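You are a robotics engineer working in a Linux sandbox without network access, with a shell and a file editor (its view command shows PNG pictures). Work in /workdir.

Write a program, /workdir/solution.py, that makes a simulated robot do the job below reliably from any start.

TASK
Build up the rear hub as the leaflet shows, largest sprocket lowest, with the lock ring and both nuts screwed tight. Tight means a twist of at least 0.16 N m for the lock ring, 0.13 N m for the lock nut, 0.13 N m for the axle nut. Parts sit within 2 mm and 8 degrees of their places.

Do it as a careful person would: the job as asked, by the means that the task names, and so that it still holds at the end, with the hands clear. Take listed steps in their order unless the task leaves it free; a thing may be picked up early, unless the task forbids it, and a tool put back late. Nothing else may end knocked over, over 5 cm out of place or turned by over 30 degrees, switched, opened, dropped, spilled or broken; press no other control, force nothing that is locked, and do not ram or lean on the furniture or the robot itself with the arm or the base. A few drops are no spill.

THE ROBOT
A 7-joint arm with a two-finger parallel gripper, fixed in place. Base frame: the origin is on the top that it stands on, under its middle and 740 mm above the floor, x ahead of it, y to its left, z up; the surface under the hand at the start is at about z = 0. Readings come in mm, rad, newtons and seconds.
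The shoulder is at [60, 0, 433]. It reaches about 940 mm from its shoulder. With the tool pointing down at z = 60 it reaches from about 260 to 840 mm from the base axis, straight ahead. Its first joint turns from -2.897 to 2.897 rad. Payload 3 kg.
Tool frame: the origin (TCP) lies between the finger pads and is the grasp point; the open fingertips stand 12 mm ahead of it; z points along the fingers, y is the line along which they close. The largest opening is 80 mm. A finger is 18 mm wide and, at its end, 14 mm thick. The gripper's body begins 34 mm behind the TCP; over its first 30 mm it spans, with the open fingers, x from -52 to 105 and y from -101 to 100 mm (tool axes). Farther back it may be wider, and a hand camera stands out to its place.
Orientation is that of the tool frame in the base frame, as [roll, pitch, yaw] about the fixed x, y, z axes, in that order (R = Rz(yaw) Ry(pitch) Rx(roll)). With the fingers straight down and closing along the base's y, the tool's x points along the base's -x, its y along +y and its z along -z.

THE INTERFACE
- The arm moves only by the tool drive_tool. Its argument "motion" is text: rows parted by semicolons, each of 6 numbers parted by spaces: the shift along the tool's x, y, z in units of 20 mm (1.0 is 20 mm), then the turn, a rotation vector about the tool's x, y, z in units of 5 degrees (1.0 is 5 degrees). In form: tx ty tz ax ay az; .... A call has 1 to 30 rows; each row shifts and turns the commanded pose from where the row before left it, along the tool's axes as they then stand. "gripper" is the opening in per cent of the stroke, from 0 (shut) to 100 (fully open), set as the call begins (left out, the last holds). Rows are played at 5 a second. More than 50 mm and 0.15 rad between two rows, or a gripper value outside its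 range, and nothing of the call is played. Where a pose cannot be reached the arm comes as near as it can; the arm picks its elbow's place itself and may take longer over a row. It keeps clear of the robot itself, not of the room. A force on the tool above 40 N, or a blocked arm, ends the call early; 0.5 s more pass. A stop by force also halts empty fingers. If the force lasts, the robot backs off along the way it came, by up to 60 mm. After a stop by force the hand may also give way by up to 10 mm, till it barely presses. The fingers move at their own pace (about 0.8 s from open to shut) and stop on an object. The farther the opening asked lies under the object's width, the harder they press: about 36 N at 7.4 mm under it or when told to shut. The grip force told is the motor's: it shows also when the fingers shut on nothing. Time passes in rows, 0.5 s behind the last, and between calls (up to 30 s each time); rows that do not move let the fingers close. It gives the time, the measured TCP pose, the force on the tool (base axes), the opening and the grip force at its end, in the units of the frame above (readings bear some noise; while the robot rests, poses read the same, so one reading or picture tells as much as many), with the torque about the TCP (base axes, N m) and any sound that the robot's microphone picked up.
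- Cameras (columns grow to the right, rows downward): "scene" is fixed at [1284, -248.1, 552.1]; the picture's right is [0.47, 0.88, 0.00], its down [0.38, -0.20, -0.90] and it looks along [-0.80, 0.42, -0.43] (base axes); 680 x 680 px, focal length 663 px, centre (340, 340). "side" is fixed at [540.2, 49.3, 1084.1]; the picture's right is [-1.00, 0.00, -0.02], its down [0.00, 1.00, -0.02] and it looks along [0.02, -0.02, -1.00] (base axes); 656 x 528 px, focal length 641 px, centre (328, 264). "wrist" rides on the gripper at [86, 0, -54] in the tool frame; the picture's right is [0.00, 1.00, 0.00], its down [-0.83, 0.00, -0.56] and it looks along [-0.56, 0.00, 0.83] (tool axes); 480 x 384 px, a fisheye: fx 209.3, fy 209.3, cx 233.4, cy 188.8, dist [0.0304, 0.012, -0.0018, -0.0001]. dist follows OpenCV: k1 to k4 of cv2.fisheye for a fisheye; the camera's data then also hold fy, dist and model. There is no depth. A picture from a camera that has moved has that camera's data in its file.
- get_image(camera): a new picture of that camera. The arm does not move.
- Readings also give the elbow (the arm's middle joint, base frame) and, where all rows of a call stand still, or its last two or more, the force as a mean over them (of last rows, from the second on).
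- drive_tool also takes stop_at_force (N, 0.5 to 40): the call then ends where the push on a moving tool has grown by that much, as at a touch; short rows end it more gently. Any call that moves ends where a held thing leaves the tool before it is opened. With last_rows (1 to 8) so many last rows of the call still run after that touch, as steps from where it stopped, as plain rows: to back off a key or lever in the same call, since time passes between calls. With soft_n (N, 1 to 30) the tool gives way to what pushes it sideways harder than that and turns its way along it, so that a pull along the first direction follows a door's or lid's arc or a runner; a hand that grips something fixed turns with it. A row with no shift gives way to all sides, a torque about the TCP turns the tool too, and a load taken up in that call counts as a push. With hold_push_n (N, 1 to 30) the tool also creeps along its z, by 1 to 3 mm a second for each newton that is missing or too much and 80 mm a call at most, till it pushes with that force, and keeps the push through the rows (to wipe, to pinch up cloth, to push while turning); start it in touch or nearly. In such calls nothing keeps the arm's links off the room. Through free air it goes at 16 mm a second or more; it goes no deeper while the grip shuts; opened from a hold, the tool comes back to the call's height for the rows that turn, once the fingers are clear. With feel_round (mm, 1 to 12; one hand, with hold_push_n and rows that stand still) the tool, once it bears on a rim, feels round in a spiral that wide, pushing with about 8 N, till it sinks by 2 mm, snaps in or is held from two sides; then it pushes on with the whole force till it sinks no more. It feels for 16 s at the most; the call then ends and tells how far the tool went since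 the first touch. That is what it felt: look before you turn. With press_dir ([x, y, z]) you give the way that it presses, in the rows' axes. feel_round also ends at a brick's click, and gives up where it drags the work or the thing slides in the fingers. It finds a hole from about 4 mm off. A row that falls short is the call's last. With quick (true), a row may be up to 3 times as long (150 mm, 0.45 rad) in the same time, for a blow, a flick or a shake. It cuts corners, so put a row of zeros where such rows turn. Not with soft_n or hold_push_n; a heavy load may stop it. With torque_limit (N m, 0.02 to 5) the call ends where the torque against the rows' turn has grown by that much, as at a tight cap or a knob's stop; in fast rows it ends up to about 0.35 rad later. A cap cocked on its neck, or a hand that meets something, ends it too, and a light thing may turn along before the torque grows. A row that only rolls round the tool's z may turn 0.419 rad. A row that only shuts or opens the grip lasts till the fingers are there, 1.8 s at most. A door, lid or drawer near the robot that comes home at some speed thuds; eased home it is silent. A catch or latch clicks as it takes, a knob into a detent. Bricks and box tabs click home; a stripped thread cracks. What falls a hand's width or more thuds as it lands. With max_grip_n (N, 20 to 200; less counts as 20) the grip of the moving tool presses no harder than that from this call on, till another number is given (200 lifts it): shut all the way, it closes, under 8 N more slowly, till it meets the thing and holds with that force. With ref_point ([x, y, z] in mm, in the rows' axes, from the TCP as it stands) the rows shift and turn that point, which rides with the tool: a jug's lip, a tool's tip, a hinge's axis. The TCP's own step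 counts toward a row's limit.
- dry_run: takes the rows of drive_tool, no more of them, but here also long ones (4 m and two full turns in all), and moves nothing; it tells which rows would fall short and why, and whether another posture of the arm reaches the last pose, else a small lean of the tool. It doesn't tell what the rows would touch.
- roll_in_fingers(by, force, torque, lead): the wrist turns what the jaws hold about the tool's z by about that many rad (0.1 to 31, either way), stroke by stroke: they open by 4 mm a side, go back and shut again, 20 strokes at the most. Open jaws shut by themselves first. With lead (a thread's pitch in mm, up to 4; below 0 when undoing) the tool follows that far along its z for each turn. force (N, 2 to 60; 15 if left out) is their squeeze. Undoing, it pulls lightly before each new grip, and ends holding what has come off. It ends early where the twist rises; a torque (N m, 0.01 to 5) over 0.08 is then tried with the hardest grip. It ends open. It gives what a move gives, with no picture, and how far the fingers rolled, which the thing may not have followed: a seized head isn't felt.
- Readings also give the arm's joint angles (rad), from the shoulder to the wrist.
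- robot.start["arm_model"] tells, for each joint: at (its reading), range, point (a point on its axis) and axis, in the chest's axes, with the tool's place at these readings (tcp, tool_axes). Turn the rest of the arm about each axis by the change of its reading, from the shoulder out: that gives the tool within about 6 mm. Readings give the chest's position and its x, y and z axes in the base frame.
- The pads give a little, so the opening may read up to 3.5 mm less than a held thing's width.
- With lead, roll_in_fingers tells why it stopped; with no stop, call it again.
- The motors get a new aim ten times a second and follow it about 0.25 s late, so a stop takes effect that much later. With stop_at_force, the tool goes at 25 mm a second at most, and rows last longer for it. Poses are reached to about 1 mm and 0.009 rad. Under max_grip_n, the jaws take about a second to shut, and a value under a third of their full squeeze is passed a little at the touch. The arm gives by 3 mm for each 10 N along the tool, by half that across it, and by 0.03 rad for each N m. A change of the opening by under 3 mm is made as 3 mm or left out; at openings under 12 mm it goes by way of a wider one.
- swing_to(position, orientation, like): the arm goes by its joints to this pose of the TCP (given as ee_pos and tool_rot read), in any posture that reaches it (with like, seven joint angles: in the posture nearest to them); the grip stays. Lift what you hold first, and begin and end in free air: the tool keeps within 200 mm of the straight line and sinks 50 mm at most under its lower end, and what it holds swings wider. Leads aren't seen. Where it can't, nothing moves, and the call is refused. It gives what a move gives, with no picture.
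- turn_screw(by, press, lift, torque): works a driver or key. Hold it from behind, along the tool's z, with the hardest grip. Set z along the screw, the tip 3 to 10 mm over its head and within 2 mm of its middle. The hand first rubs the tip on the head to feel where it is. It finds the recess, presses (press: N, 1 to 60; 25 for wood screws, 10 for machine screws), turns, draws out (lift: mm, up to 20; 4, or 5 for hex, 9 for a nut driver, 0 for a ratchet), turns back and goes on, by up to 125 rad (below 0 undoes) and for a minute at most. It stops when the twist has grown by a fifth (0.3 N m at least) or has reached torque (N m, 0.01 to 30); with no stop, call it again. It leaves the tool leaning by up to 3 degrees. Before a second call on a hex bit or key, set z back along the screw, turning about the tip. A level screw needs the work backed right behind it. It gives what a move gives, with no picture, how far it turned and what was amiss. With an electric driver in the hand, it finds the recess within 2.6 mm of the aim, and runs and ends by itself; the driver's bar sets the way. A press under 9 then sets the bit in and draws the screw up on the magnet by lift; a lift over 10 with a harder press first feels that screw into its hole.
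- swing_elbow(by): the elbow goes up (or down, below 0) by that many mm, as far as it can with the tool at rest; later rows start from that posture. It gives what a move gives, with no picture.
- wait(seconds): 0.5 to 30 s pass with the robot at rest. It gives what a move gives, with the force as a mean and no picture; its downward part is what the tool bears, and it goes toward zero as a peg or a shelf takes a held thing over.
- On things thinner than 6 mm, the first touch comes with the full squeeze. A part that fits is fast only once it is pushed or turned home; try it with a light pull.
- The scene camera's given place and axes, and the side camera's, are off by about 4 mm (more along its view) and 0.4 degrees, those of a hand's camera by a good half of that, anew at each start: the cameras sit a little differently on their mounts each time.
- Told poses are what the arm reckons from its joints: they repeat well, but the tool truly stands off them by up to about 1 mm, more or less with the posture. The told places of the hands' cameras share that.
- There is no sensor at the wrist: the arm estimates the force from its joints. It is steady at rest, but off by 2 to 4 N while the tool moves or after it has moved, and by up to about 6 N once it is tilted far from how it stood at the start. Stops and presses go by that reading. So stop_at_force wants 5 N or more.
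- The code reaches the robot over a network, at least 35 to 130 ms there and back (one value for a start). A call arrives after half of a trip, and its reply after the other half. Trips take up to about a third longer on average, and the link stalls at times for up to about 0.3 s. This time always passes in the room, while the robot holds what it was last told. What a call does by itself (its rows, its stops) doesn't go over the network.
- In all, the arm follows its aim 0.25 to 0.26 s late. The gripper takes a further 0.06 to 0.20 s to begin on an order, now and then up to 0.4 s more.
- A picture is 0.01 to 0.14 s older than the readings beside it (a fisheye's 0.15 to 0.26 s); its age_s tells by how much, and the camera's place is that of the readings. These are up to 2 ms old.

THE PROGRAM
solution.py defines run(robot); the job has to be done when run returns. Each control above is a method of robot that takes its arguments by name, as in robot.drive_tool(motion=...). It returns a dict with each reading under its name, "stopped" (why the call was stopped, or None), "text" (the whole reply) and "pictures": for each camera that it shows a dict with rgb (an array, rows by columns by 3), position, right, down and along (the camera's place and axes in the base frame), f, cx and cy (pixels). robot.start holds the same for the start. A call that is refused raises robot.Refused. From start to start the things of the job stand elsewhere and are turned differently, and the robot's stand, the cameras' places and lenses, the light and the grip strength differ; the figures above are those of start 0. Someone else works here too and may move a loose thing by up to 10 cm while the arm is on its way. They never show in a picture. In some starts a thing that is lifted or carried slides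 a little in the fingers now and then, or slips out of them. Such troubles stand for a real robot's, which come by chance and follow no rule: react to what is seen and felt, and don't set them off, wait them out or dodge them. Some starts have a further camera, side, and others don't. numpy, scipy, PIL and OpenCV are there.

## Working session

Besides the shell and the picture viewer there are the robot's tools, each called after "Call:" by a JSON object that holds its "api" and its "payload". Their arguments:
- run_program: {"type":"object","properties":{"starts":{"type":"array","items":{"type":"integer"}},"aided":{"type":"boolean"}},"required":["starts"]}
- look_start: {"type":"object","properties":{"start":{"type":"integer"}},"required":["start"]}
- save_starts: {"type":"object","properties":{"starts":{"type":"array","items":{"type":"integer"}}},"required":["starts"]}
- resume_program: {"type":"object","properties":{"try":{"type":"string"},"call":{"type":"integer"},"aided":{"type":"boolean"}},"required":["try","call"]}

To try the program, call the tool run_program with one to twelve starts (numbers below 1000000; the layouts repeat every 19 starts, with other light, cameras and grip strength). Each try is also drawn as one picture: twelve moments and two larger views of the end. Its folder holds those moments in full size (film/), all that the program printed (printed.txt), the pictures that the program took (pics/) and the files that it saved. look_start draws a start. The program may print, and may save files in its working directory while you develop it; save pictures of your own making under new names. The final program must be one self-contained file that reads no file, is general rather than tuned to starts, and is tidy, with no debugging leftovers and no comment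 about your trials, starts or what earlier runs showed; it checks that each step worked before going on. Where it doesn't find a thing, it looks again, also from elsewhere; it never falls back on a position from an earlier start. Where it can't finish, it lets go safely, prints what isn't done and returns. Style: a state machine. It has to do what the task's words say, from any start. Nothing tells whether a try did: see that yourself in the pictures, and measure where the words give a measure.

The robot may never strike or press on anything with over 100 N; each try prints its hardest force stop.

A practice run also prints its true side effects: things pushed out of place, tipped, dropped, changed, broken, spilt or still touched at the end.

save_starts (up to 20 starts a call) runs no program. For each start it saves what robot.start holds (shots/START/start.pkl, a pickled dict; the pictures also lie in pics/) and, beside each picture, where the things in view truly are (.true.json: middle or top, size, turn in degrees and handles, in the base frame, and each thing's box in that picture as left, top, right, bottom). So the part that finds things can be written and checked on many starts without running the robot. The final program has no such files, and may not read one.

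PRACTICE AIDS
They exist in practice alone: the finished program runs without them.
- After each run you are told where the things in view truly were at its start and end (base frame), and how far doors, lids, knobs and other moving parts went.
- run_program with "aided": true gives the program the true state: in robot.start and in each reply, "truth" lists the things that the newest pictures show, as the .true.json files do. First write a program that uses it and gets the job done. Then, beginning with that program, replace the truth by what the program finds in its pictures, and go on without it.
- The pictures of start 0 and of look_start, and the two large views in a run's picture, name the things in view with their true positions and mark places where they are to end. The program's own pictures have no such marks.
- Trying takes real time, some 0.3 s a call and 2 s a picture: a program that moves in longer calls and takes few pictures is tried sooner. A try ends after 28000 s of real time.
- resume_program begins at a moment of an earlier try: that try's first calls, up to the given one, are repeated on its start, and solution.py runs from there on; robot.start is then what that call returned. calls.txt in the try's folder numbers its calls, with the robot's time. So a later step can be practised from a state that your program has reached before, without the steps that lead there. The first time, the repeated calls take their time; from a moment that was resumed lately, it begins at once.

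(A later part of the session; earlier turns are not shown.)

```bash
cd /workdir && cat src/60_job.py
```

```text
# ---------------------------------------------------------------- the job

BENCH = np.array([(-220, 40), (-220, -140), (-50, -150), (110, -150), (280, -140), (310, 50), (140, 50)])
LOOKOUTS = ((380, 0, 400), (330, -250, 400), (330, 250, 400))
STAGES = ((-20, -140), (50, -140), (120, -140), (130, -80), (190, -70), (250, -80), (255, -145))
SETBACKS_PER_PART = 10
STATES_PER_PART = 250
SCANS_PER_PART = 3
DARK_NUT = 0.46


class Job:
    """A state machine: each state is a method that returns the next state."""

    def __init__(self, robot):
        self.arm = Arm(robot)
        self.room = self.arm.room
        self.mishaps = (Trouble, robot.Refused, ValueError, IndexError)
        self.parts, self.hub_shape = kit(), hub_shape()
        self.board = self.hub = None
        self.leaflet = leaflet_pose((0, -30, 0, 0))
        self.stack, self.spots, self.scans, self.misses = [], [], 0, 0
        self.part = self.held = self.last = None
        self.width = self.steps = self.setbacks = self.presses = self.misfits = self.doubts = self.grabs = 0

    def run(self):
        state = self.survey
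        while state is not None and self.setbacks <= SETBACKS_PER_PART and self.steps <= STATES_PER_PART:
            self.steps += 1
            try:
                state = state()
            except self.mishaps as trouble:
                note('TROUBLE', trouble)
                print('Setback with the %s: %s.' % (self.part.name if self.part else 'board', str(trouble).split(';')[0]))
                self.setbacks, state = self.setbacks + 1, self.recover
        self.finish()

    # ------------------------------------------------------------ what is where

    def furnish(self):
        things = self.room.things
        things['board'] = [box((-300, -180, 0), (300, 120, BOARD_TOP)).placed(self.board)]
        things['wall'] = [box((-2000, 560, -500), (2000, 760, 1500)).placed(self.board)]
        things['shelves'] = [box((-1500, 150, -100), (-650, 600, 1500)).placed(self.board)]
        things['holders'] = [solid.placed(self.board) for solid in holders(self.parts)]
        things['leaflet'] = [box((-217, 0, -150), (217, 314, 6)).placed(self.board @ self.leaflet)]
        things['hub'] = [solid.placed(self.hub) for solid in self.hub_shape.solids]
        for part in self.parts:
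            if part in self.stack:
                part.pose = self.hub @ pose((0, 0, part.seat), turn(EZ, part.phase))
            things[part.name] = [] if part.pose is None else [solid.placed(part.pose) for solid in part.solids]
        lost = self.part is not None and self.part.disc and self.part.pose is None and self.held is None
        things['lost disc'] = [box((-400, -300, 0), (400, 200, BOARD_TOP + 2 * self.part.radius)).placed(self.board)] if lost else []

    def blockers(self, picture, *skip):
        solids = self.room.solids(('table', 'column', 'lost disc') + skip)
        if self.held is not None and self.part.name not in skip:
            solids += [solid.placed(picture.tool @ self.held) for solid in self.part.solids]
        return solids

    def measure_hub(self, pictures):
        """The hub stands loose on the board: find where it is now."""
        hub, fits = shifted(self.hub, -self.hub[2, 3] * EZ), []
        sights = [Sight(picture, self.hub_shape, on_ground(hub), self.blockers(picture, 'hub', 'board', 'holders'))
                  for picture in pictures]
        for spread in ((1.2, 1.2, 0.4, 0.5), (5, 5, 0.4, 4)):
            fits.append(Fit(sights, spread))
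            note('hub', fits[-1])
            if fits[-1].score > 0.42:
                break
        fit = fits[-1] if fits[-1].score > 1.15 * fits[0].score else fits[0]
        if fit.score < 0.22:
            raise Trouble('the hub is not where it was')
        self.hub = sights[0].place(fit.x)
        self.furnish()

    def follow_hub(self):
        """See from above whether the hub has been moved, and the board with it."""
        old, near = shifted(self.hub, -self.hub[2, 3] * EZ), bearing(self.arm.T[:3, 3] - self.hub[:3, 3])
        try:
            picture = self.arm.view(old[:3, 3], [old[:3, 3] + 100 * heading(near + a) + 360 * EZ for a in (0, 90, -90, 180)])
        except Trouble:
            return

        in_hand = [] if self.held is None else [solid.placed(picture.tool @ self.held) for solid in self.part.solids]
        on_hub = self.stack + [self.part] * (self.held is None and self.was_at_hub())

        def fit_hub(T):
            stack = [solid.placed(T @ pose((0, 0, part.seat))) for part in on_hub for solid in part.solids]
            fit = Fit([Sight(picture, self.hub_shape, on_ground(T), stack + in_hand)], (7, 7, 0.01, 3))
            return fit.score * min(1, fit.support / 100), on_ground(T)(fit.x)

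        def fit_board(T):
            return Fit(self.board_sights(picture, on_ground(T))[1:], (2, 2, 0.01, 1)).score

        score, hub = fit_hub(old)
        note('overview', score, hub[:3, 3] - old[:3, 3])
        rough = find_board(picture, self.parts)[1] if score < 0.34 else None
        if rough is not None and gap(rough, old)[0] < 140:
            starts = [pose(rough[:3, 3] + off, turn(EZ, yaw) @ old[:3, :3]) for off in circle(9, 0, 5) for yaw in range(-30, 31, 6)]
            score, hub = max([(1.25 * score, hub)] + [fit_hub(T) for T in starts], key=lambda result: result[0])
        if score > 0.36 and gap(hub, old)[0] > 5:
            moved = max((hub @ inverse(old), np.eye(4)), key=lambda M: fit_board(M @ self.board))
            note('MOVED', score, hub[:3, 3] - old[:3, 3], moved[:3, 3])
            self.hub, self.board, self.leaflet = hub, moved @ self.board, inverse(moved @ self.board) @ self.board @ self.leaflet
            for part in self.parts:
                part.pose = None if part.pose is None else moved @ part.pose
            self.furnish()

    def best_fit(self, pictures, starts, spread, bias=None, **options):
        """(score, pose) of the part from the best of the first guesses. A held part's poses are in the tool frame."""
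        part, found = self.part, []
        blockers = [self.blockers(picture, part.name) for picture in pictures]
        for start in starts:
            guesses = [start if self.held is None else picture.tool @ start for picture in pictures]
            fit = Fit([Sight(picture, part.shape, lambda x, T=T: T @ nudge(x), solids)
                       for picture, T, solids in zip(pictures, guesses, blockers)], spread, **options)
            found.append((fit.score * min(1, fit.support / 40) + (bias(start) if bias else 0), start @ nudge(fit.x)))
        note('fit', part.name, 'of', len(found), np.sort([f[0] for f in found])[::-1][:5])
        return max(found, key=lambda result: result[0])

    def respin(self, pictures, T):
        """After a mishap only its splines and holes tell which way round a sprocket is."""
        if not (self.part.teeth and self.setbacks):
            return T
        starts = [turned(T, EZ, spin) for spin in np.arange(0, 360 / np.gcd(self.part.teeth, 9), 3)]
        return self.best_fit(pictures, starts, (0.3, 0.3, 0.3, 0.3, 0.3, 2), search=0)[1]

    def aim_at(self, pictures, spread, grip):
        """Measure the part once more, and give the tool's pose for the grip."""
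        part = self.part
        score, found = self.best_fit(pictures, [part.pose], spread)
        if score < 0.25:
            raise Trouble('the %s is not where it was' % part.name)
        part.pose = self.respin(pictures, found)
        self.furnish()
        return found @ grip

    # ------------------------------------------------------------ states: getting to know the bench

    def set_board(self, board):
        self.board = self.hub = board
        for part in self.parts:
            part.pose = None if part.home is None else board @ part.home
        self.furnish()

    def find_board_in(self, pictures):
        _, board = max((find_board(picture, self.parts) for picture in pictures), key=lambda result: result[0])
        if board is None:
            raise Trouble('the board is nowhere to be seen')
        self.set_board(board)

    def survey(self):
        """Find the board roughly from where the cameras are, then from above it."""
        arm = self.arm
        if self.setbacks and self.board is None:
            arm.go([pose(LOOKOUTS[self.setbacks % len(LOOKOUTS)], DOWN)])
        self.find_board_in([arm.look(camera) for camera in arm.robot.start['pictures']])
        over = [[pose(self.board[:3, 3] + 310 * EZ, turn(EZ, yaw) @ DOWN)] for yaw in range(0, 360, 30)]
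        arm.go(arm.choose([(RNG.uniform(0, self.setbacks) + 0.2 * gap(poses[0], arm.T)[1], poses) for poses in over])[1])
        picture = arm.look()
        self.find_board_in([picture])
        fit = Fit(self.board_sights(picture, on_ground(self.board)), (7, 7, 0.01, 2), search=5000)
        note('board', fit)
        if fit.score < 0.27:
            raise Trouble('the board can not be made out')
        self.set_board(fit.sights[0].place(fit.x))
        return self.calibrate

    def board_sights(self, picture, place):
        """The hub, and the spacers on their posts."""
        spacers = [part for part in self.parts if part.kind == 'spacer' and part not in self.stack]
        return [Sight(picture, self.hub_shape, place)] + [
            Sight(picture, part.shape, lambda x, part=part: place(x) @ part.home, self.room.things['hub']) for part in spacers]

    def fit_mount(self, pictures):
        """The board's shifts and turn, then the wrist camera's on its mount; the search widens until the pictures agree well."""
        def seen_from(C):
            return lambda x: C @ inverse(nudge(x[4:])) @ inverse(C) @ on_ground(self.board)(x)

        sights = [sight for picture in pictures for sight in self.board_sights(picture, seen_from(picture.T))]
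        fits = []
        for size in (1, 1.5, 1.5, 2, 2, 2.5):
            spread = np.multiply((3, 3, 0, 0.7, 2, 2, 3.5, 0, 0, 0), size) + (0, 0, 0.2, 0, 0, 0, 0, 0.25, 0.25, 0.25)
            fits.append(Fit(sights, spread, search=12000))
            if fits[-1].score > 0.52:
                break
        return max(fits, key=lambda fit: fit.score)

    def calibrate(self):
        """Find how the wrist camera truly sits, from pictures of the hub as the hand rolls above it."""
        arm, board = self.arm, self.board
        sweeps = [[pose(board[:3, 3] + (TIP + 28) * EZ, turn(EZ, yaw + way * i) @ DOWN) for i in range(4)]
                  for yaw in range(0, 360, 20) for way in (-80, 80)]
        poses = arm.choose([(0.1 * gap(poses[0], arm.T)[1], poses) for poses in sweeps])[1]
        arm.go(poses)
        pictures = [arm.look()]
        for T in poses[1:]:
            arm.move(T, rest=1)
            pictures.append(arm.look())
        fit = self.fit_mount(pictures)
        note('calibration', fit)
        if fit.score < max(0.32, 0.45 - 0.04 * self.setbacks):
            raise Trouble('the pictures of the board do not agree')
        arm.mount = arm.mount @ nudge(fit.x[4:])
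        self.set_board(on_ground(board)(fit.x))
        for picture in pictures:
            picture.T = picture.tool @ arm.mount
        self.measure_leaflet(pictures)
        return self.next_part

    def measure_leaflet(self, pictures):
        """Where the leaflet can't be made out, the arm keeps well away from it."""
        sights = [Sight(picture, leaflet_shape(), lambda x: self.board @ leaflet_pose(x), self.room.things['hub'])
                  for picture in pictures]
        fit = max((Fit(sights, (8, 6, 1.5, 0.7), (0, y, yaw, 0), most=200) for y in (-20, -7, 7, 20) for yaw in (-6, -2, 2, 6)),
                  key=lambda fit: fit.score)
        note('leaflet', fit)
        if fit.score > 0.62:
            self.leaflet = leaflet_pose(fit.x)
            self.furnish()

    def next_part(self):
        if self.parts[-1] in self.stack:
            return None
        self.part = [part for part in self.parts if part not in self.stack][0]
        self.steps = self.setbacks = self.presses = self.grabs = self.scans = self.misses = self.width = 0
        self.last = self.part.pose
        return self.fetch

    def stands_in_slot(self, T):
        home = self.board @ self.part.home
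        return self.part.disc and abs(T[2, 3] - home[2, 3]) < 4 and abs(T[:3, 2] @ home[:3, 2]) > 0.993

    def fetch(self):
        part = self.part
        if part.pose is None:
            return self.search
        if part.home is not None and self.setbacks and (self.setbacks % 4 == 0 or not self.stands_in_slot(part.pose)):
            return self.take_fallen
        return {'plate': self.pinch_plate, 'cog': self.take_cog, 'spacer': self.take_spacer}.get(part.kind, self.take_upright)

    # ------------------------------------------------------------ states: finding a loose part

    def scan(self):
        """Look down on the bench and note where small things lie."""
        pictures, blockers = [], []
        self.scans += 1
        if self.scans > SCANS_PER_PART:
            raise Trouble('the %s is nowhere to be seen' % self.part.name)
        for x, y in BENCH + RNG.uniform(-45, 45, (len(BENCH), 2)) * (self.scans > 1):
            eyes = apply(self.board, [(x, y, 200), (x, y - 40, 240), (0.7 * x, y - 40, 290)])
            try:
                picture = self.arm.view(apply(self.board, (x, y, 0)), eyes)
            except Trouble:
                continue
            pictures.append(picture)
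            blockers.append(self.room.solids(('table', 'board')) + picture_hand(picture))
        self.spots = find_spots(pictures, blockers, self.board, SMALL_SPOTS if self.part.small else SPACER_SPOTS)
        self.misses = 0
        note('spots', [(round(float(s), 2), look, *apply(inverse(self.board), p)[:2].astype(int).tolist()) for s, look, p in self.spots[:12]])
        return self.search

    def close_ups(self, point):
        """Pictures of a point on the bench from two sides."""
        arm, options = self.arm, []
        balls, solids = arm.balls(), self.room.solids(('table', self.part.name))
        outward = np.cross(EZ, point - arm.kin.shoulder)
        for height, lean in itertools.product((48, 80, 130), (0, 18, 35)):
            hovers = np.array([pose(point, turn(outward, -lean) @ turn(EZ, yaw) @ DOWN) @ pose((0, 0, -height))
                               for yaw in range(0, 360, 20)])
            free = self.room.hand_clearance(hovers, balls) > 8
            blind = [hidden(point + circle(6, 4, 6), (T @ arm.mount)[:3, 3], solids).mean() for T in hovers]
            for first, span in itertools.product(range(0, 18, 2), (-6, 6, -4, 4, -2, 2)):
                way = (first + np.arange(0, span + np.sign(span), np.sign(span))) % 18
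                if free[way].all() and arm.kin.stretch(hovers[first]) < 0.99:
                    cost = height / 100 + lean / 50 + (6 - abs(span)) / 8 + blind[way[0]] + blind[way[-1]]
                    options.append((cost + 0.1 * gap(hovers[first], arm.T)[1], list(hovers[way[[0, -1]]])))
< truncated lines 281-945 >
...    """Push the held part down the freehub; where it catches, circle and twist it under a light load."""
        arm, part = self.arm, self.part
        arm.settle(self.tool_for(RIM + 3, part.phase))
        slack = arm.aim @ inverse(arm.T)
        x = y = 0.0
        for size in (1.0, 1.4, 1.4, 1.9, 1.9, 2.5, 2.5, None):
            here = self.held_on_hub()
            stopped = arm.push(here[2] + 0.5 - low)
            here = self.held_on_hub()
            note('   ->', stopped, here, 'low', low, arm.reply['force'])
            if here[2] < low + 0.8 or here[2] < 154:
                return
            if size is None:
                break
            if here[2] < RIM - 1.8:
                x, y, size = here[0], here[1], 0.5
            spiral = [(*heading(40 * i)[:2] * size * min(1, i / 12), 0) for i in range(1, 20)]
            twists = [(0, 0, share * (1.5 + size)) for share in (0.5, 1, 0.5, 0, -0.5, -1, -0.5, 0)] if part.teeth else [(0, 0, 0)]
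            arm.drive(*[slack @ self.tool_for(here[2] - 1.0, part.phase + spin, x + dx, y + dy)
                        for dx, dy, spin in spiral + twists], stop_at_force=12)
            note('   wiggle', self.held_on_hub(), arm.reply['force'], arm.opening)
        if here[2] > 156.5:
            raise Trouble('the %s does not go on' % part.name)

    def thread_plate(self):
        arm, part = self.arm, self.part
        after = (0, 0, -26)
        self.plan_threading(1.8, (-47, 0, -37), after)
        pictures = [arm.look()]
        arm.move(self.tool_for(TIP + 12, part.phase), rest=1)
        pictures.append(arm.look())
        self.measure_hub(pictures)
        arm.move(self.tool_for(TIP + 12, part.phase), self.tool_for(RIM + 8, part.phase), step=25, rest=1)
        pictures.append(arm.look())
        self.measure_hub(pictures)
        self.work_onto_splines(max(self.lowest(part.phase, 1.8), 150))
        arm.grip(5.5)
        released = arm.aim
        if arm.drive(released @ pose(after), step=8):
            arm.move(released @ pose(after), step=8)
        over = shifted(released @ pose((0, 0, -10)), 22 * EZ)
        arm.move(shifted(arm.aim, 22 * EZ), over, opening=1, rest=1)
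        stopped = arm.drive(shifted(over, (self.hub[2, 3] + part.seat + 18 - over[2, 3]) * EZ), step=4, stop_at_force=8)
        note('tap', stopped, arm.T[2, 3] - part.seat)
        arm.move(shifted(released @ pose((0, 0, -20)), 45 * EZ), rest=1)
        return self.check_seat

    def measure_held(self, pictures):
        """Where the part sits in the fingers: it may have turned or tipped there. Tells by how many degrees."""
        part, held = self.part, self.held
        spin, search = (3, 2000) if part.disc else (0.1, 4000)

        def bias(start):
            return -np.degrees(gap(held, start)[1]) / 1500

        starts = [turned(held, EZ, a) for a in part.spins]
        score, found = self.best_fit(pictures, starts, (1.5, 1.5, 1, 3, 3, spin), bias, search=search)
        if score < (0.42 if part.disc else 0.65):
            starts = [turned(turned(held, held[1, :3], tilt), EZ, a) for tilt in range(-40, 41, 10) for a in part.spins]
            picture = pictures[-1]
            slid = DiscFinder(part, [picture], [picture_hand(picture)]).search(*slid_guesses(picture.tool, held), 3)
            for T in inverse(picture.tool) @ np.array(slid):
                starts += [turned(pose(T[:3, 3], axes(T[:3, 2], held[:3, 0])), EZ, a) for a in part.spins]
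            score, found = max((score, found), self.best_fit(pictures, starts, (2.5, 2.5, 2, 4, 4, spin), bias, search=search),
                               key=lambda result: result[0])
        note('held', score, (inverse(held) @ found)[:3, 3], np.degrees(rotvec(held[:3, :3].T @ found[:3, :3])))
        if score < 0.3:
            self.doubts += 1
            raise Trouble('the %s can not be made out in the hand' % part.name)
        self.held = found
        self.arm.load = load_balls(part, found)
        return np.degrees(gap(held, found)[1])

    def thread_ring(self):
        arm, part = self.arm, self.part
        opening = min(80, 2 * part.radius + 8)
        back = self.held[:3, :3] @ unit(inverse(self.held)[:3, :3] @ -EZ * (1, 1, 0))
        after = 30 * self.held[:3, 2] + 75 * back
        if self.misfits:
            pictures = [arm.look()]
            self.measure_held(pictures)
            self.held = self.respin(pictures, self.held)
        self.plan_threading(opening, 55 * back, 0 * after)
        pictures = [arm.look()]
        arm.move(self.tool_for(TIP + 12, part.phase), rest=1)
        pictures.append(arm.look())
        slid = self.measure_held(pictures)
        self.measure_hub(pictures)
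        if slid > 8:
            self.plan_threading(opening, 0 * back, 0 * back)
        arm.move(self.tool_for(TIP + 12, part.phase), self.tool_for(RIM + 8, part.phase), step=25, rest=1)
        pictures.append(arm.look())
        if self.measure_held(pictures[-1:]) > 8:
            raise Trouble('the %s has shifted in the fingers' % part.name)
        self.measure_hub(pictures)
        self.work_onto_splines(min(self.lowest(part.phase, opening) or RIM, RIM - 0.5))
        arm.grip(opening)
        arm.move(shifted(arm.aim, 25 * EZ), arm.aim @ pose(after), rest=1)
        return self.check_seat

    def find_on_freehub(self, pictures):
        """The part's pose in the hub's frame, on its seat or caught higher up; None if it is not there."""
        part, fits = self.part, []
        blockers = [self.blockers(picture, part.name) for picture in pictures]
        for height in np.arange(part.seat, RIM + 4, 3.0):
            start = self.hub @ pose((0, 0, height), turn(EZ, part.phase))
            tilt = 1.0 if height == part.seat else 5.0
            sights = [Sight(picture, part.shape, lambda x, T=start: T @ nudge(x), solids)
                      for picture, solids in zip(pictures, blockers)]
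            fits.append(Fit(sights, (0.4, 0.4, 1.2, tilt, tilt, 1.5), search=600, rounds=2, most=400))
        best = max(fits, key=lambda fit: fit.score)
        note('seat', best, np.array([fit.score for fit in fits]))
        return inverse(self.hub) @ best.sights[0].place(best.x) if best.score > (0.28 if part.disc else 0.55) else None

    def find_on_rim(self, pictures):
        """The part's pose in the hub's frame, if it lies cocked or off centre on the freehub's rim, or hangs from it."""
        part = self.part
        lies = [pose(RIM * EZ)] + [pose(off * heading(a) + (RIM + 0.5 - tilt / 11) * EZ, turn(heading(a + 90), tilt))
                                   for off, tilt in ((1, 14), (2, 28), (6, 9), (6, 24), (4, 38), (6, 49)) for a in range(0, 360, 30)]
        starts = [turned(self.hub @ T, EZ, part.phase + spin) for T in lies for spin in sorted(part.spins, key=abs)[:3]]
        _, found = self.best_fit(pictures, starts, (2, 2, 2, 5, 5, 3), search=800, rounds=2, most=300)
        score, found = self.best_fit(pictures, [turned(found, EZ, spin) for spin in part.spins], (1, 1, 1, 2, 2, 2))
        return inverse(self.hub) @ found if score > (0.35 if part.disc else 0.55) else None

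    def check_seat(self):
        arm, part = self.arm, self.part
        self.let_go()
        picture = arm.look()
        part.pose = self.hub @ pose((0, 0, part.seat))
        self.furnish()
        self.measure_hub([picture])
        found = self.find_on_freehub([picture])
        if found is None:
            raise Trouble('the %s is not on its splines' % part.name)
        return self.judge_seat(found)

    def judge_seat(self, found):
        """The state that follows for a part in this pose on the hub."""
        part, off_centre = self.part, np.hypot(*found[:2, 3]) > 3.5
        part.pose = self.hub @ found
        self.furnish()
        if found[2, 3] < part.seat + (1.6 if part.seat < 155 else 1.0) and not off_centre:
            return self.count_in
        self.presses += 1
        if self.presses > 12:
            raise Trouble('the %s does not go home' % part.name)
        regrip = self.presses % 3 > 0 if off_centre else self.presses % 3 == 0
        return self.take_fallen if regrip and found[2, 3] > 153 else self.press_down

    def press_down(self):
        """Push a part that has caught on the splines down, one finger on its high side."""
        arm, part = self.arm, self.part
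        found, opening = inverse(self.hub) @ part.pose, 36.5
        options = []
        for around, lean in itertools.product(range(0, 360, 15), (45, 55)):
            R = rim_grip(around, lean, 5)[:3, :3]
            tips = pose(-R @ (-9, 0, 12), R)
            above, deep = (self.hub @ shifted(tips, height * EZ) for height in (RIM + 14, part.seat + part.above))
            if self.room.hand_clearance([above, shifted(deep, 3 * EZ)], hand_balls(opening), (part.name,)).min() > 0.5:
                options.append((abs(unit(found[:2, 2]) @ heading(around)[:2]), [above, deep]))
        above, deep = arm.choose(options)[1]
        arm.grip(opening)
        arm.go([above, deep])
        stopped = arm.drive(deep, step=3, stop_at_force=14)
        note('press', stopped, arm.T[2, 3] - deep[2, 3])
        arm.move(shifted(arm.aim, 1.5 * EZ))
        arm.grip(50)
        arm.move(above, rest=1)
        return self.check_seat

    # ------------------------------------------------------------ states: when a step has failed

    def recover(self):
        """Get the hand into the open, and go on from where the part really is."""
        arm, part = self.arm, self.part
        if part is None:
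            return self.survey
        arm.grip(None)
        if self.held is not None and self.holding() and (not part.soft or self.measure_small(arm.look())):
            self.misfits += 1
            if np.hypot(*self.held_on_hub()[:2]) < 15:
                arm.move(shifted(arm.aim, max(0, TIP + part.below + 10 - self.held_on_hub()[2]) * EZ), step=10)
            self.follow_hub()
            return self.carry
        if self.held is not None:
            part.pose = arm.T @ self.held
        self.let_go()
        arm.grip(max(arm.opening, min(80, self.width + 12)))
        if np.linalg.norm((arm.T - self.hub)[:2, 3]) > 70:
            arm.rise(120 - arm.aim[2, 3])
        self.lose_sight()
        self.follow_hub()
        return self.locate

    def lose_sight(self):
        if self.part.pose is not None:
            self.last, self.part.pose = self.part.pose, None
        self.furnish()

    def was_at_hub(self):
        return self.last is not None and bool(np.linalg.norm((self.last - self.hub)[:2, 3]) < 70)

    def look_at_hub(self, side=0, far=85):
        """A picture of the hub's top from aslant above; the side counts from where the camera is."""
        top = apply(self.hub, (0, 0, RIM))
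        near = bearing(self.arm.T[:3, 3] + 80 * self.arm.T[:3, 0] - top) + side
        return self.arm.view(top, [top + far * heading(near + a) + 135 * EZ for a in (0, 60, -60, 120, -120, 180)])

    def locate_on_hub(self):
        """The state that follows if the part is somewhere on the hub, else None."""
        arm, part = self.arm, self.part
        pictures = [self.look_at_hub()]
        self.measure_hub(pictures)
        if part.small:
            score, height = self.find_on_axle(pictures[0])
            if score < 0.38:
                return None
            part.pose = self.hub @ pose((0, 0, height))
            arm.grip(self.small_opening() + 10)
            arm.go([self.over_axle(TIP + 8), self.over_axle(RIM)])
            return self.check_on_axle
        pictures += [self.look_at_hub(120), self.look_at_hub(120, 40)]
        self.measure_hub(pictures)
        found = self.find_on_freehub(pictures)
        found = self.find_on_rim(pictures) if found is None else found
        return None if found is None else self.judge_seat(found)

    def locate(self):
        """The part is not in the hand: look on the hub, where it last was, and in its holder, before searching the bench."""
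        part = self.part
        self.lose_sight()
        state = self.was_at_hub() and self.locate_on_hub()
        if state:
            return state
        if part.disc:
            return self.search_disc
        if part.home is not None:
            home = self.board @ part.home
            leaning = [pose(home[:3, 3] + part.radius * (far * heading(a) - 0.27 * EZ), turn(heading(a + 90), 33))
                       for a in range(0, 360, 30) for far in (0.5, 0.95)]
            score, found = self.best_fit(self.look_round(home[:3, 3], (270,)), [home] + leaning, (2.5, 2.5, 2, 6, 6, 0.01),
                                         lambda start: 0.05 * (start is home))
            if score > 0.55:
                part.pose = found
                self.furnish()
                return self.fetch
        if self.last is not None:
            self.spots.insert(0, (1.0, part.look, self.resting(part, self.last[:3, 3], np.eye(3))[:3, 3]))
        return self.search

    def lay_down(self):
        """Let go of what is still held, as low over a free part of the board as the hand gets."""
        arm, part, options = self.arm, self.part, []
        if self.held is None or not self.holding():
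            return
        for (x, y), yaw in itertools.product(STAGES, range(0, 360, 45)):
            lying = self.resting(part, apply(self.board, (x, y + 20, 0)), turn(EZ, yaw) @ (arm.T @ self.held)[:3, :3])
            way = [shifted(lying @ inverse(self.held), height * EZ) for height in range(120, -1, -4)]
            free = np.cumprod(self.room.hand_clearance(way, hand_balls(80)) > 2).sum()
            if free:
                options.append(((len(way) - free) / 5, [way[0], way[free - 1]]))
        above, low = poses = arm.choose(options)[1]
        arm.go(poses)
        arm.push(gap(above, low)[0], 6, 4)

    def put_aside(self):
        """Lay down a part that can't be used as it is held, to find and take it anew."""
        self.lay_down()
        self.part.pose = self.arm.T @ self.held
        self.open_hand()
        self.arm.rise(60)
        return self.locate

    def open_hand(self):
        self.arm.grip(80 if self.held is not None else None)
        self.let_go()

    def draw_back(self):
        out = self.room.escape(self.arm.aim, self.arm.balls())
        self.arm.move(out)
        self.arm.rise(320 - out[2, 3])

    def finish(self):
        """Leave the hand empty and clear of the work, and tell how the job stands."""
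        for step in (self.lay_down, self.open_hand, self.draw_back):
            try:
                step()
            except self.mishaps as trouble:
                print('While ending: %s.' % trouble)
        missing = [part.name for part in self.parts if part not in self.stack]
        twists = ['%s %.2f N m' % (part.name, part.tight) for part in self.stack if part.twist]
        print('Not fitted: %s.' % ', '.join(missing) if missing else 'The hub is built up. Twists felt: %s.' % ', '.join(twists))


def note(*things):
    pass


def run(robot):
    Job(robot).run()
```

```bash
cd /workdir && sed -n 278,600p src/60_job.py
```

```text
                if free[way].all() and arm.kin.stretch(hovers[first]) < 0.99:
                    cost = height / 100 + lean / 50 + (6 - abs(span)) / 8 + blind[way[0]] + blind[way[-1]]
                    options.append((cost + 0.1 * gap(hovers[first], arm.T)[1], list(hovers[way[[0, -1]]])))
        return self.look_twice(arm.choose(options, 2.3)[1])

    def look_twice(self, poses):
        self.arm.go(poses)
        first = self.arm.look()
        self.arm.approach(poses[1])
        return [first, self.arm.look()]

    def resting(self, part, point, R):
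        """The pose in which the part, turned so, rests on the board or the table at this point."""
        edges = apply(inverse(self.board), point * (1, 1, 0) + part.shape.sharp[:, 0] @ R.T)
        return pose((*point[:2], (ground(edges) - edges[:, 2]).max() - 0.3), R)

    def is_borne(self, part, T):
        """Whether the part could lie so: on the ground, and propped up if it is aslant."""
        edges = apply(T, part.shape.sharp[:, 0])
        apart = self.room.distance(edges, (part.name,))
        touching = edges[apart < 2.0, 2]
        aslant = 0.25 < abs(T[2, 2]) < 0.975
        return apart.min() > -3 and len(touching) > 0 and (not aslant or np.ptp(touching) > 4)

    def recognise(self, part, point, pictures):
        """(score, pose) of the part, if it were the thing at this point."""
        blockers = [self.blockers(picture, part.name) for picture in pictures]

        def fit_from(T, spread, most=250, **options):
            sights = [Sight(picture, part.shape, lambda x: T @ nudge(x), solids) for picture, solids in zip(pictures, blockers)]
            fit = Fit(sights, spread, most=most, **options)
            found = T @ nudge(fit.x)
            return fit.score * min(1, fit.support / 70) * (1 if self.is_borne(part, found) else 0.75), found, fit

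        def best(results, count=1):
            return sorted(results, key=lambda result: -result[0])[:count]

        spins, spin = ([turn(EZ, a) for a in (0, 20, 40)], 8) if part.kind == 'nut' else ([np.eye(3)], 0.01)
        leans = [turn(self.board[:3, :3] @ heading(a), tilt) for a in range(0, 360, 45) for tilt in (20, 45, 90)]
        if part.below != part.above:
            leans += [turn(EX, 180)]
        starts = [self.resting(part, point, R @ S) for R in leans for S in spins[::2]]
        if part.home is not None:
            starts += [shifted(T, up * EZ) for T in starts[::3] + [self.resting(part, point, np.eye(3))] for up in (8, 16)]
        others = best((fit_from(T, (3, 3, 2.5, 8, 8, 1.5 * spin), search=500, rounds=1) for T in starts), 4)
        other, = best(fit_from(T, (1, 1, 1, 4, 4, spin), search=500) for _, T, _ in others)
        flat, = best(fit_from(self.resting(part, p, S), (3, 3, 0.7, 0.01, 0.01, spin))
                     for S in spins for p in (point, other[1][:3, 3]))
        note(part.name, 'flat', flat[0], flat[2], apply(inverse(self.board), flat[1][:3, 3]))
        note('   other', other[0], other[2], apply(inverse(self.board), other[1][:3, 3]), 'tilt', angle_between(other[1][:3, 2], EZ))
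        if other[0] < flat[0] + 0.03:
            return flat[0], self.resting(part, flat[1][:3, 3], flat[1][:3, :3])
        if part.below == part.above:
            return other[0], turned(other[1], EX, 180 * (other[1][2, 2] < 0))
        either_way = [fit_from(turned(other[1], EX, flip), (0.5, 0.5, 1, 3, 3, 0.01), 2000, search=500) for flip in (0, 180)]
        note('either way', *[(round(fit.support), round(T[2, 2], 2)) for _, T, fit in either_way])
        return other[0], max(either_way, key=lambda result: result[2].support * (1 + 0.02 * result[1][2, 2]))[1]

    def enter_nut(self, score, T, pictures):
        """The darker of the loose nuts is the lock nut; only a nut that lies flat shows its shade well."""
        shade = side_shade(pictures, T)
        note('shade', shade)
        shade = shade if T[2, 2] > 0.99 else np.clip(shade, DARK_NUT - 0.02, DARK_NUT + 0.02)
        nuts = [part for part in self.parts if part.kind == 'nut' and part not in self.stack]
        seen = [(score, shade, T)]
        seen += [(nut.trust, nut.shade, nut.pose) for nut in nuts if nut.pose is not None and gap(nut.pose, T)[0] > 8]
        seen = sorted(sorted(seen, key=lambda nut: -nut[0])[:len(nuts)], key=lambda nut: nut[1])
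        seen.insert(len(seen) if len(seen) == len(nuts) or shade < DARK_NUT else 0, (0.0, 0.0, None))
        for nut, found in zip(nuts, seen):
            nut.trust, nut.shade, nut.pose = found

    def identify(self, point, candidates):
        """Look closely at a spot; tells whether one of the candidates lies there."""
        pictures = self.close_ups(point)
        score, T, part = max(((*self.recognise(part, point, pictures), part) for part in candidates), key=lambda result: result[0])
        if score < 0.42:
            return False
        note('FOUND', part.name, score)
        if part.kind == 'nut':
            self.enter_nut(score, T, pictures)
        elif part.pose is None or score > part.trust:
            part.trust, part.pose = score, T
        self.furnish()
        return True

    def is_known(self, point):
        """Whether a part whose place is known lies at this point of the bench."""
        return any(solid.distance(np.array([[*point[:2], part.pose[2, 3]]]))[0] < 7
                   for part in self.parts for solid in self.room.things[part.name])

    def loose(self):
        """The parts to look out for."""
        if not self.part.small:
            return [self.part]
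        return [part for part in self.parts if part not in self.stack and (part.home is None or part is self.part)]

    def search(self):
        """Find the loose parts: each clear spot of the last scan is looked at closely."""
        loose = self.loose()
        self.spots = [spot for spot in self.spots if (spot[1] != 'red') == self.part.small and not self.is_known(spot[2])]
        more = any(part.pose is None for part in loose) and self.spots and self.spots[0][0] > 0.5
        if self.part.pose is not None and not more:
            return self.fetch
        if not self.spots or self.misses >= 3 + self.scans:
            return self.scan
        point = self.spots[0][2]
        self.spots = [spot for spot in self.spots if np.linalg.norm(spot[2] - point) > 12]
        try:
            self.misses += not self.identify(point, [part for part in loose if part.name != 'lock nut'])
        except Trouble:
            self.misses += 1
        return self.search

    def look_round(self, centre, sides):
        """Pictures of a place on the bench from these sides of the board, and from above."""
        pictures = []
        for out in [self.board[:3, :3] @ heading(side) for side in sides] + [0 * EZ]:
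            eyes = [centre + far * out + height * EZ for far, height in ((120, 150), (110, 190), (80, 240), (30, 290))]
            try:
                pictures.append(self.arm.view(centre, eyes if out.any() else eyes[1:]))
            except Trouble:
                continue
        if not pictures:
            raise Trouble('the arm can not look at the bench')
        return pictures

    def search_disc(self):
        """Look for a disc round where it last was, then all over the bench."""
        part, home = self.part, self.board @ self.part.home
        last = self.last[:3, 3] * (1, 1, 0)
        places = [last, last] + sorted(apply(self.board, np.c_[BENCH, 0 * BENCH[:, 0]]), key=lambda p: np.linalg.norm(p - last))
        if self.scans >= len(places):
            raise Trouble('the %s is nowhere to be seen' % part.name)
        centre = places[self.scans] + 35 * EZ
        pictures = self.look_round(centre, (135, 225, 315) if self.scans == 1 else (90, 270))
        self.scans += 1
        blockers = [self.room.solids(('table', 'board', 'holders', 'lost disc')) + picture_hand(picture) for picture in pictures]
        guesses = [self.last, home] + DiscFinder(part, pictures, blockers).search(*fallen_guesses(part, self.board, centre))
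        starts = [turned(T, EZ, spin) for T in guesses for spin in part.spins]
        _, found = self.best_fit(pictures, starts, (2.5, 2.5, 2.5, 4, 4, 3), search=1000, most=300)
        score, found = self.best_fit(pictures, [turned(found, EZ, spin) for spin in part.spins], (1, 1, 1, 2, 2, 2))
        note('disc at', score, apply(inverse(self.board), found[:3, 3]), 'tilt', angle_between(found[:3, 2], EZ))
        if score < (0.3 if self.stands_in_slot(found) else 0.36):
            return self.search_disc
        self.scans = 0
        part.pose = turned(found, EX, 180 * (found[:3, 2] @ (EZ + 0.15 * home[:3, 2]) < 0))
        self.furnish()
        return self.fetch

    # ------------------------------------------------------------ states: picking up

    def holding(self):
        """Whether the fingers stand as far apart as the part is wide; a pad may sink between teeth or into rubber."""
        slack = 15 if self.part.disc else 9 if self.part.soft else 3.5
        return max(0.6, self.width - slack) < self.arm.opening < self.width + 3

    def is_pinched(self):
        """Whether a disc is held by its faces."""
        return self.part.disc and self.width < 3

    def close_on(self, width, lift):
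        """Shut the fingers on so much of the part, and lift it."""
        arm, part = self.arm, self.part
        self.width, self.misfits, self.doubts = width, 0, 0
        arm.grip(width - 2.8 if part.soft else 0, 3)
        note('gripped', arm.opening, arm.reply['finger_force'], (inverse(arm.T) @ part.pose)[:3, 3])
        if not self.holding():
            raise Trouble('the fingers have missed the %s' % part.name)
        held = inverse(arm.T) @ part.pose
        if self.is_pinched():
            held = pose(held[:3, 3] * (1, 0, 1), axes(np.sign(held[1, 2]) * EY, held[:3, 0]))
        elif width > part.radius:
            held[1, 3] = 0
        self.held, part.pose = held, None
        self.furnish()
        arm.load, arm.level = load_balls(part, held), self.is_pinched()
        arm.rise(lift, 5)

    def pinch_plate(self):
        arm, part = self.arm, self.part
        options = []
        for flip, off in itertools.product((1, -1), (0, -15, 15, -25, 25)):
            grip = face_grip(part, bearing(part.pose[2, :2]) + off, flip)
            T, across = part.pose @ grip, part.pose[:3, 2]
            poses = [shifted(T, 32 * EZ + side * 65 * across) for side in (-1, 1)] + [shifted(T, 32 * EZ), T, shifted(T, 110 * EZ)]
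            if self.room.hand_clearance(poses, hand_balls(18), (part.name,)).min() > 3:
                options.append((abs(off) / 50, poses, grip))
        _, poses, grip = arm.choose(options)
        arm.go(poses)
        pictures = [arm.look()]
        arm.move(poses[1], rest=1, opening=18)
        pictures.append(arm.look())
        T = self.aim_at(pictures, (1.5, 1.5, 1, 1, 0.3, 2), grip)
        arm.move(shifted(T, 32 * EZ))
        arm.settle(T, 0.35)
        self.close_on(2 * part.below, 110)
        return self.thread_plate

    def rim_reach(self, most):
        """How far the fingertips may stand under the part while it is let onto the splines."""
        floor = max(other.seat + other.above for other in self.stack if other.kind != 'spacer')
        return float(np.clip(157 - floor, 4.2, most))

    def take_across(self, grips, width):
        """Grip the part across its diameter with the best of the (cost, grip)s."""
        arm, part = self.arm, self.part
        opening = min(80, width + 14)
        rise = 12 + (part.radius if abs(part.pose[2, 2]) < 0.5 else 2)
        options = []
        for cost, grip in grips:
            T = part.pose @ grip
            way = [shifted(T, height * EZ) for height in np.linspace(0, rise, 4)]
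            clear = self.room.hand_clearance(way, hand_balls(opening), (part.name,)).min()
            low = self.lowest(0, min(80, width + 8), grip) if clear > 1.5 else None
            if low is not None:
                options.append((cost + 0.1 * max(0, 6 - clear) + 0.1 * max(0, low - max(155, part.seat + 0.5)), [way[-1], T], grip))
        _, poses, grip = arm.choose(options)
        if arm.opening < opening - 3:
            arm.grip(opening)
        arm.go(poses)
        arm.grip(opening)
        arm.settle(self.aim_at([arm.look()], (1.5, 1.5, 0.7, 1, 1, 2), grip), 0.35)
        self.close_on(width, rise)

    def take_cog(self):
        part = self.part
        up = bearing(part.pose[2, :2])
        arounds = [a for a in valleys(part) + 90 if abs((a - up + 180) % 360 - 180) < 25]
        reach = self.rim_reach(12)
        self.take_across([(abs(lean + 2 * reach - 78) / 60 + abs((a - up + 180) % 360 - 180) / 60, rim_grip(a, lean, reach))
                          for a in arounds for lean in range(50, 76, 5)], 2 * part.radius)
        return self.thread_ring

    def take_spacer(self):
        self.take_across([(abs(lean - 50) / 60 + abs(off) / 200, rim_grip(side + off, lean, self.rim_reach(9)))
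                          for side in (90, 270) for off in (0, 15, -15, 30, -30, 45, -45) for lean in (42, 46, 50, 55)], 41)
        return self.thread_ring

    def small_opening(self):
        return 2 * self.part.radius + (10 if self.part.kind == 'nut' else 8)

    def plan_small(self, grips, opening):
        """The way to a small part for the best of the (cost, grip)s, that grip and the opening; None if none will do."""
        arm, part = self.arm, self.part
        balls, whim = hand_balls(opening), 0.15 * max(0, self.setbacks - 1)
        grips = sorted([(cost + RNG.uniform(0, whim), grip) for cost, grip in grips], key=lambda option: option[0])
        for first in range(0, min(len(grips), 150), 30):
            options = []
            for cost, grip in grips[first:first + 30]:
                T = part.pose @ grip
                hover = T @ pose((0, 0, -40))
                clear = self.room.hand_clearance([between(T, hover, s) for s in (0.1, 0.3, 0.55, 1)], balls, (part.name,)).min()
                for roll, back in ((100, 0), (-100, 0), (50, 0), (-50, 0), (50, 50), (-50, 50), (0, 50)) if clear > 1 else ():
                    aside = hover @ pose((0, 0, -back), turn(EZ, roll))
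                    if self.room.hand_clearance([between(hover, aside, s) for s in (0.35, 0.7, 1)], balls).min() > min(6, clear):
                        extra = 0.2 * max(0, 3 - clear) + 30 / (abs(roll) + 40) + back / 200 + 0.1 * gap(aside, arm.T)[1]
                        options.append((cost + extra, [aside, hover, T, shifted(T, 60 * EZ)], grip, opening))
            try:
                return arm.choose(sorted(options, key=lambda option: option[0])[:60])[1:]
            except Trouble:
                continue
        return None

    def hand_room(self, T):
        return self.room.hand_clearance(T, hand_balls(self.arm.opening), (self.part.name,))[0]

    def take_small(self, poses, grip, opening):
        """Look at a small part from two sides and take it, if it lies as it was thought to; tells whether it did."""
        arm, part = self.arm, self.part
        arm.grip(opening)
        tilt = 0.01 if part.pose[2, 2] > 0.995 else 3
        T = self.aim_at(self.look_twice(poses), (1.5, 1.5, 0.7 + tilt / 3, tilt, tilt, 5 if part.kind == 'nut' else 0.01), grip)
        if self.hand_room(T) < -1.5:
            return False
        arm.approach(T @ pose((0, 0, -25)))
        arm.settle(T, 0.35, -7 * T[:3, 2])
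        self.close_on(2 * part.radius, 60)
        return True

    def take_upright(self):
        part, opening = self.part, self.small_opening()
        grips = [(0, grip) for grip in upright_grips(part) if self.arm.kin.stretch(part.pose @ grip) < 0.985
                 and self.room.hand_clearance(part.pose @ grip, hand_balls(opening), (part.name,))[0] > 0.5]
        plan = self.plan_small(grips, opening) if part.pose[2, 2] > 0.995 else None
        if plan is None:
            return self.take_slanted
        return self.carry if self.take_small(*plan) else self.fetch

    def rate_slanted(self, opening, offset):
        """(cost, grip)s for the small part as it lies, each as deep as there is room, the hand offset along its jaws."""
        part, grips = self.part, []
        shut = hand_balls(2 * part.radius)
        balls = np.vstack([hand_balls(opening), shut[np.abs(shut[:, 2] - 4) < 8]])
        for shallow in slanted_grips(part):
            deeper = np.array([shallow @ pose((0, 0, reach)) for reach in np.arange(-1, 7.1, 0.5)])
            stretch = self.arm.kin.stretch(part.pose @ deeper[6])
            if stretch > 0.995 or pad_overlap(part, deeper[-1]) < 1.5:
                continue
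            clear = self.room.hand_clearance(part.pose @ deeper @ pose((0, offset, 0)), balls, (part.name,))
            options = [(4 * max(0, 1 - pad_overlap(part, grip) / 5) + abs(inverse(grip)[0, 3]) / 12 + off_flats(part, grip) / 2
                        + 20 * max(0, stretch - 0.96) + standing_pose(part, grip, shut)[0], grip @ pose((0, offset, 0)))
                       for grip in deeper[np.cumprod(clear > 0.8).astype(bool)][::-4] if pad_overlap(part, grip) > 1.5]
            grips += [min(options, key=lambda option: option[0])] if options else []
        return grips

    def take_slanted(self):
        """Take a small part that lies tilted, on its side or far out, to stand it on the board.
        Where there is no room for the hand over it, the wide open jaws gather it in from one side."""
        part, opening = self.part, self.small_opening()
        plan = self.plan_small(self.rate_slanted(opening, 0), opening)
        if plan is None:
            plan = self.plan_small([grip for side in (-1, 1) for grip in self.rate_slanted(80, side * (36.5 - part.radius))], 80)
        if plan is None:
            return self.shove
        return self.stand_up if self.take_small(*plan) else self.fetch

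    def rate_leaned(self, grip_at, leans, pressing=False):
        """(cost, grip)s from all round a thin part, each reaching as far under it as there is room; their width and opening.
        Where there is no room under the part, pressing fingertips bear on the ground."""
        part, rated = self.part, []
        across = grip_at is diameter_grip
        width = 2 * part.radius if across else part.radius - 16.4
        opening, most = min(80, width + (8 if across else 10)), self.rim_reach(7) if across and not part.small else 4.5
```

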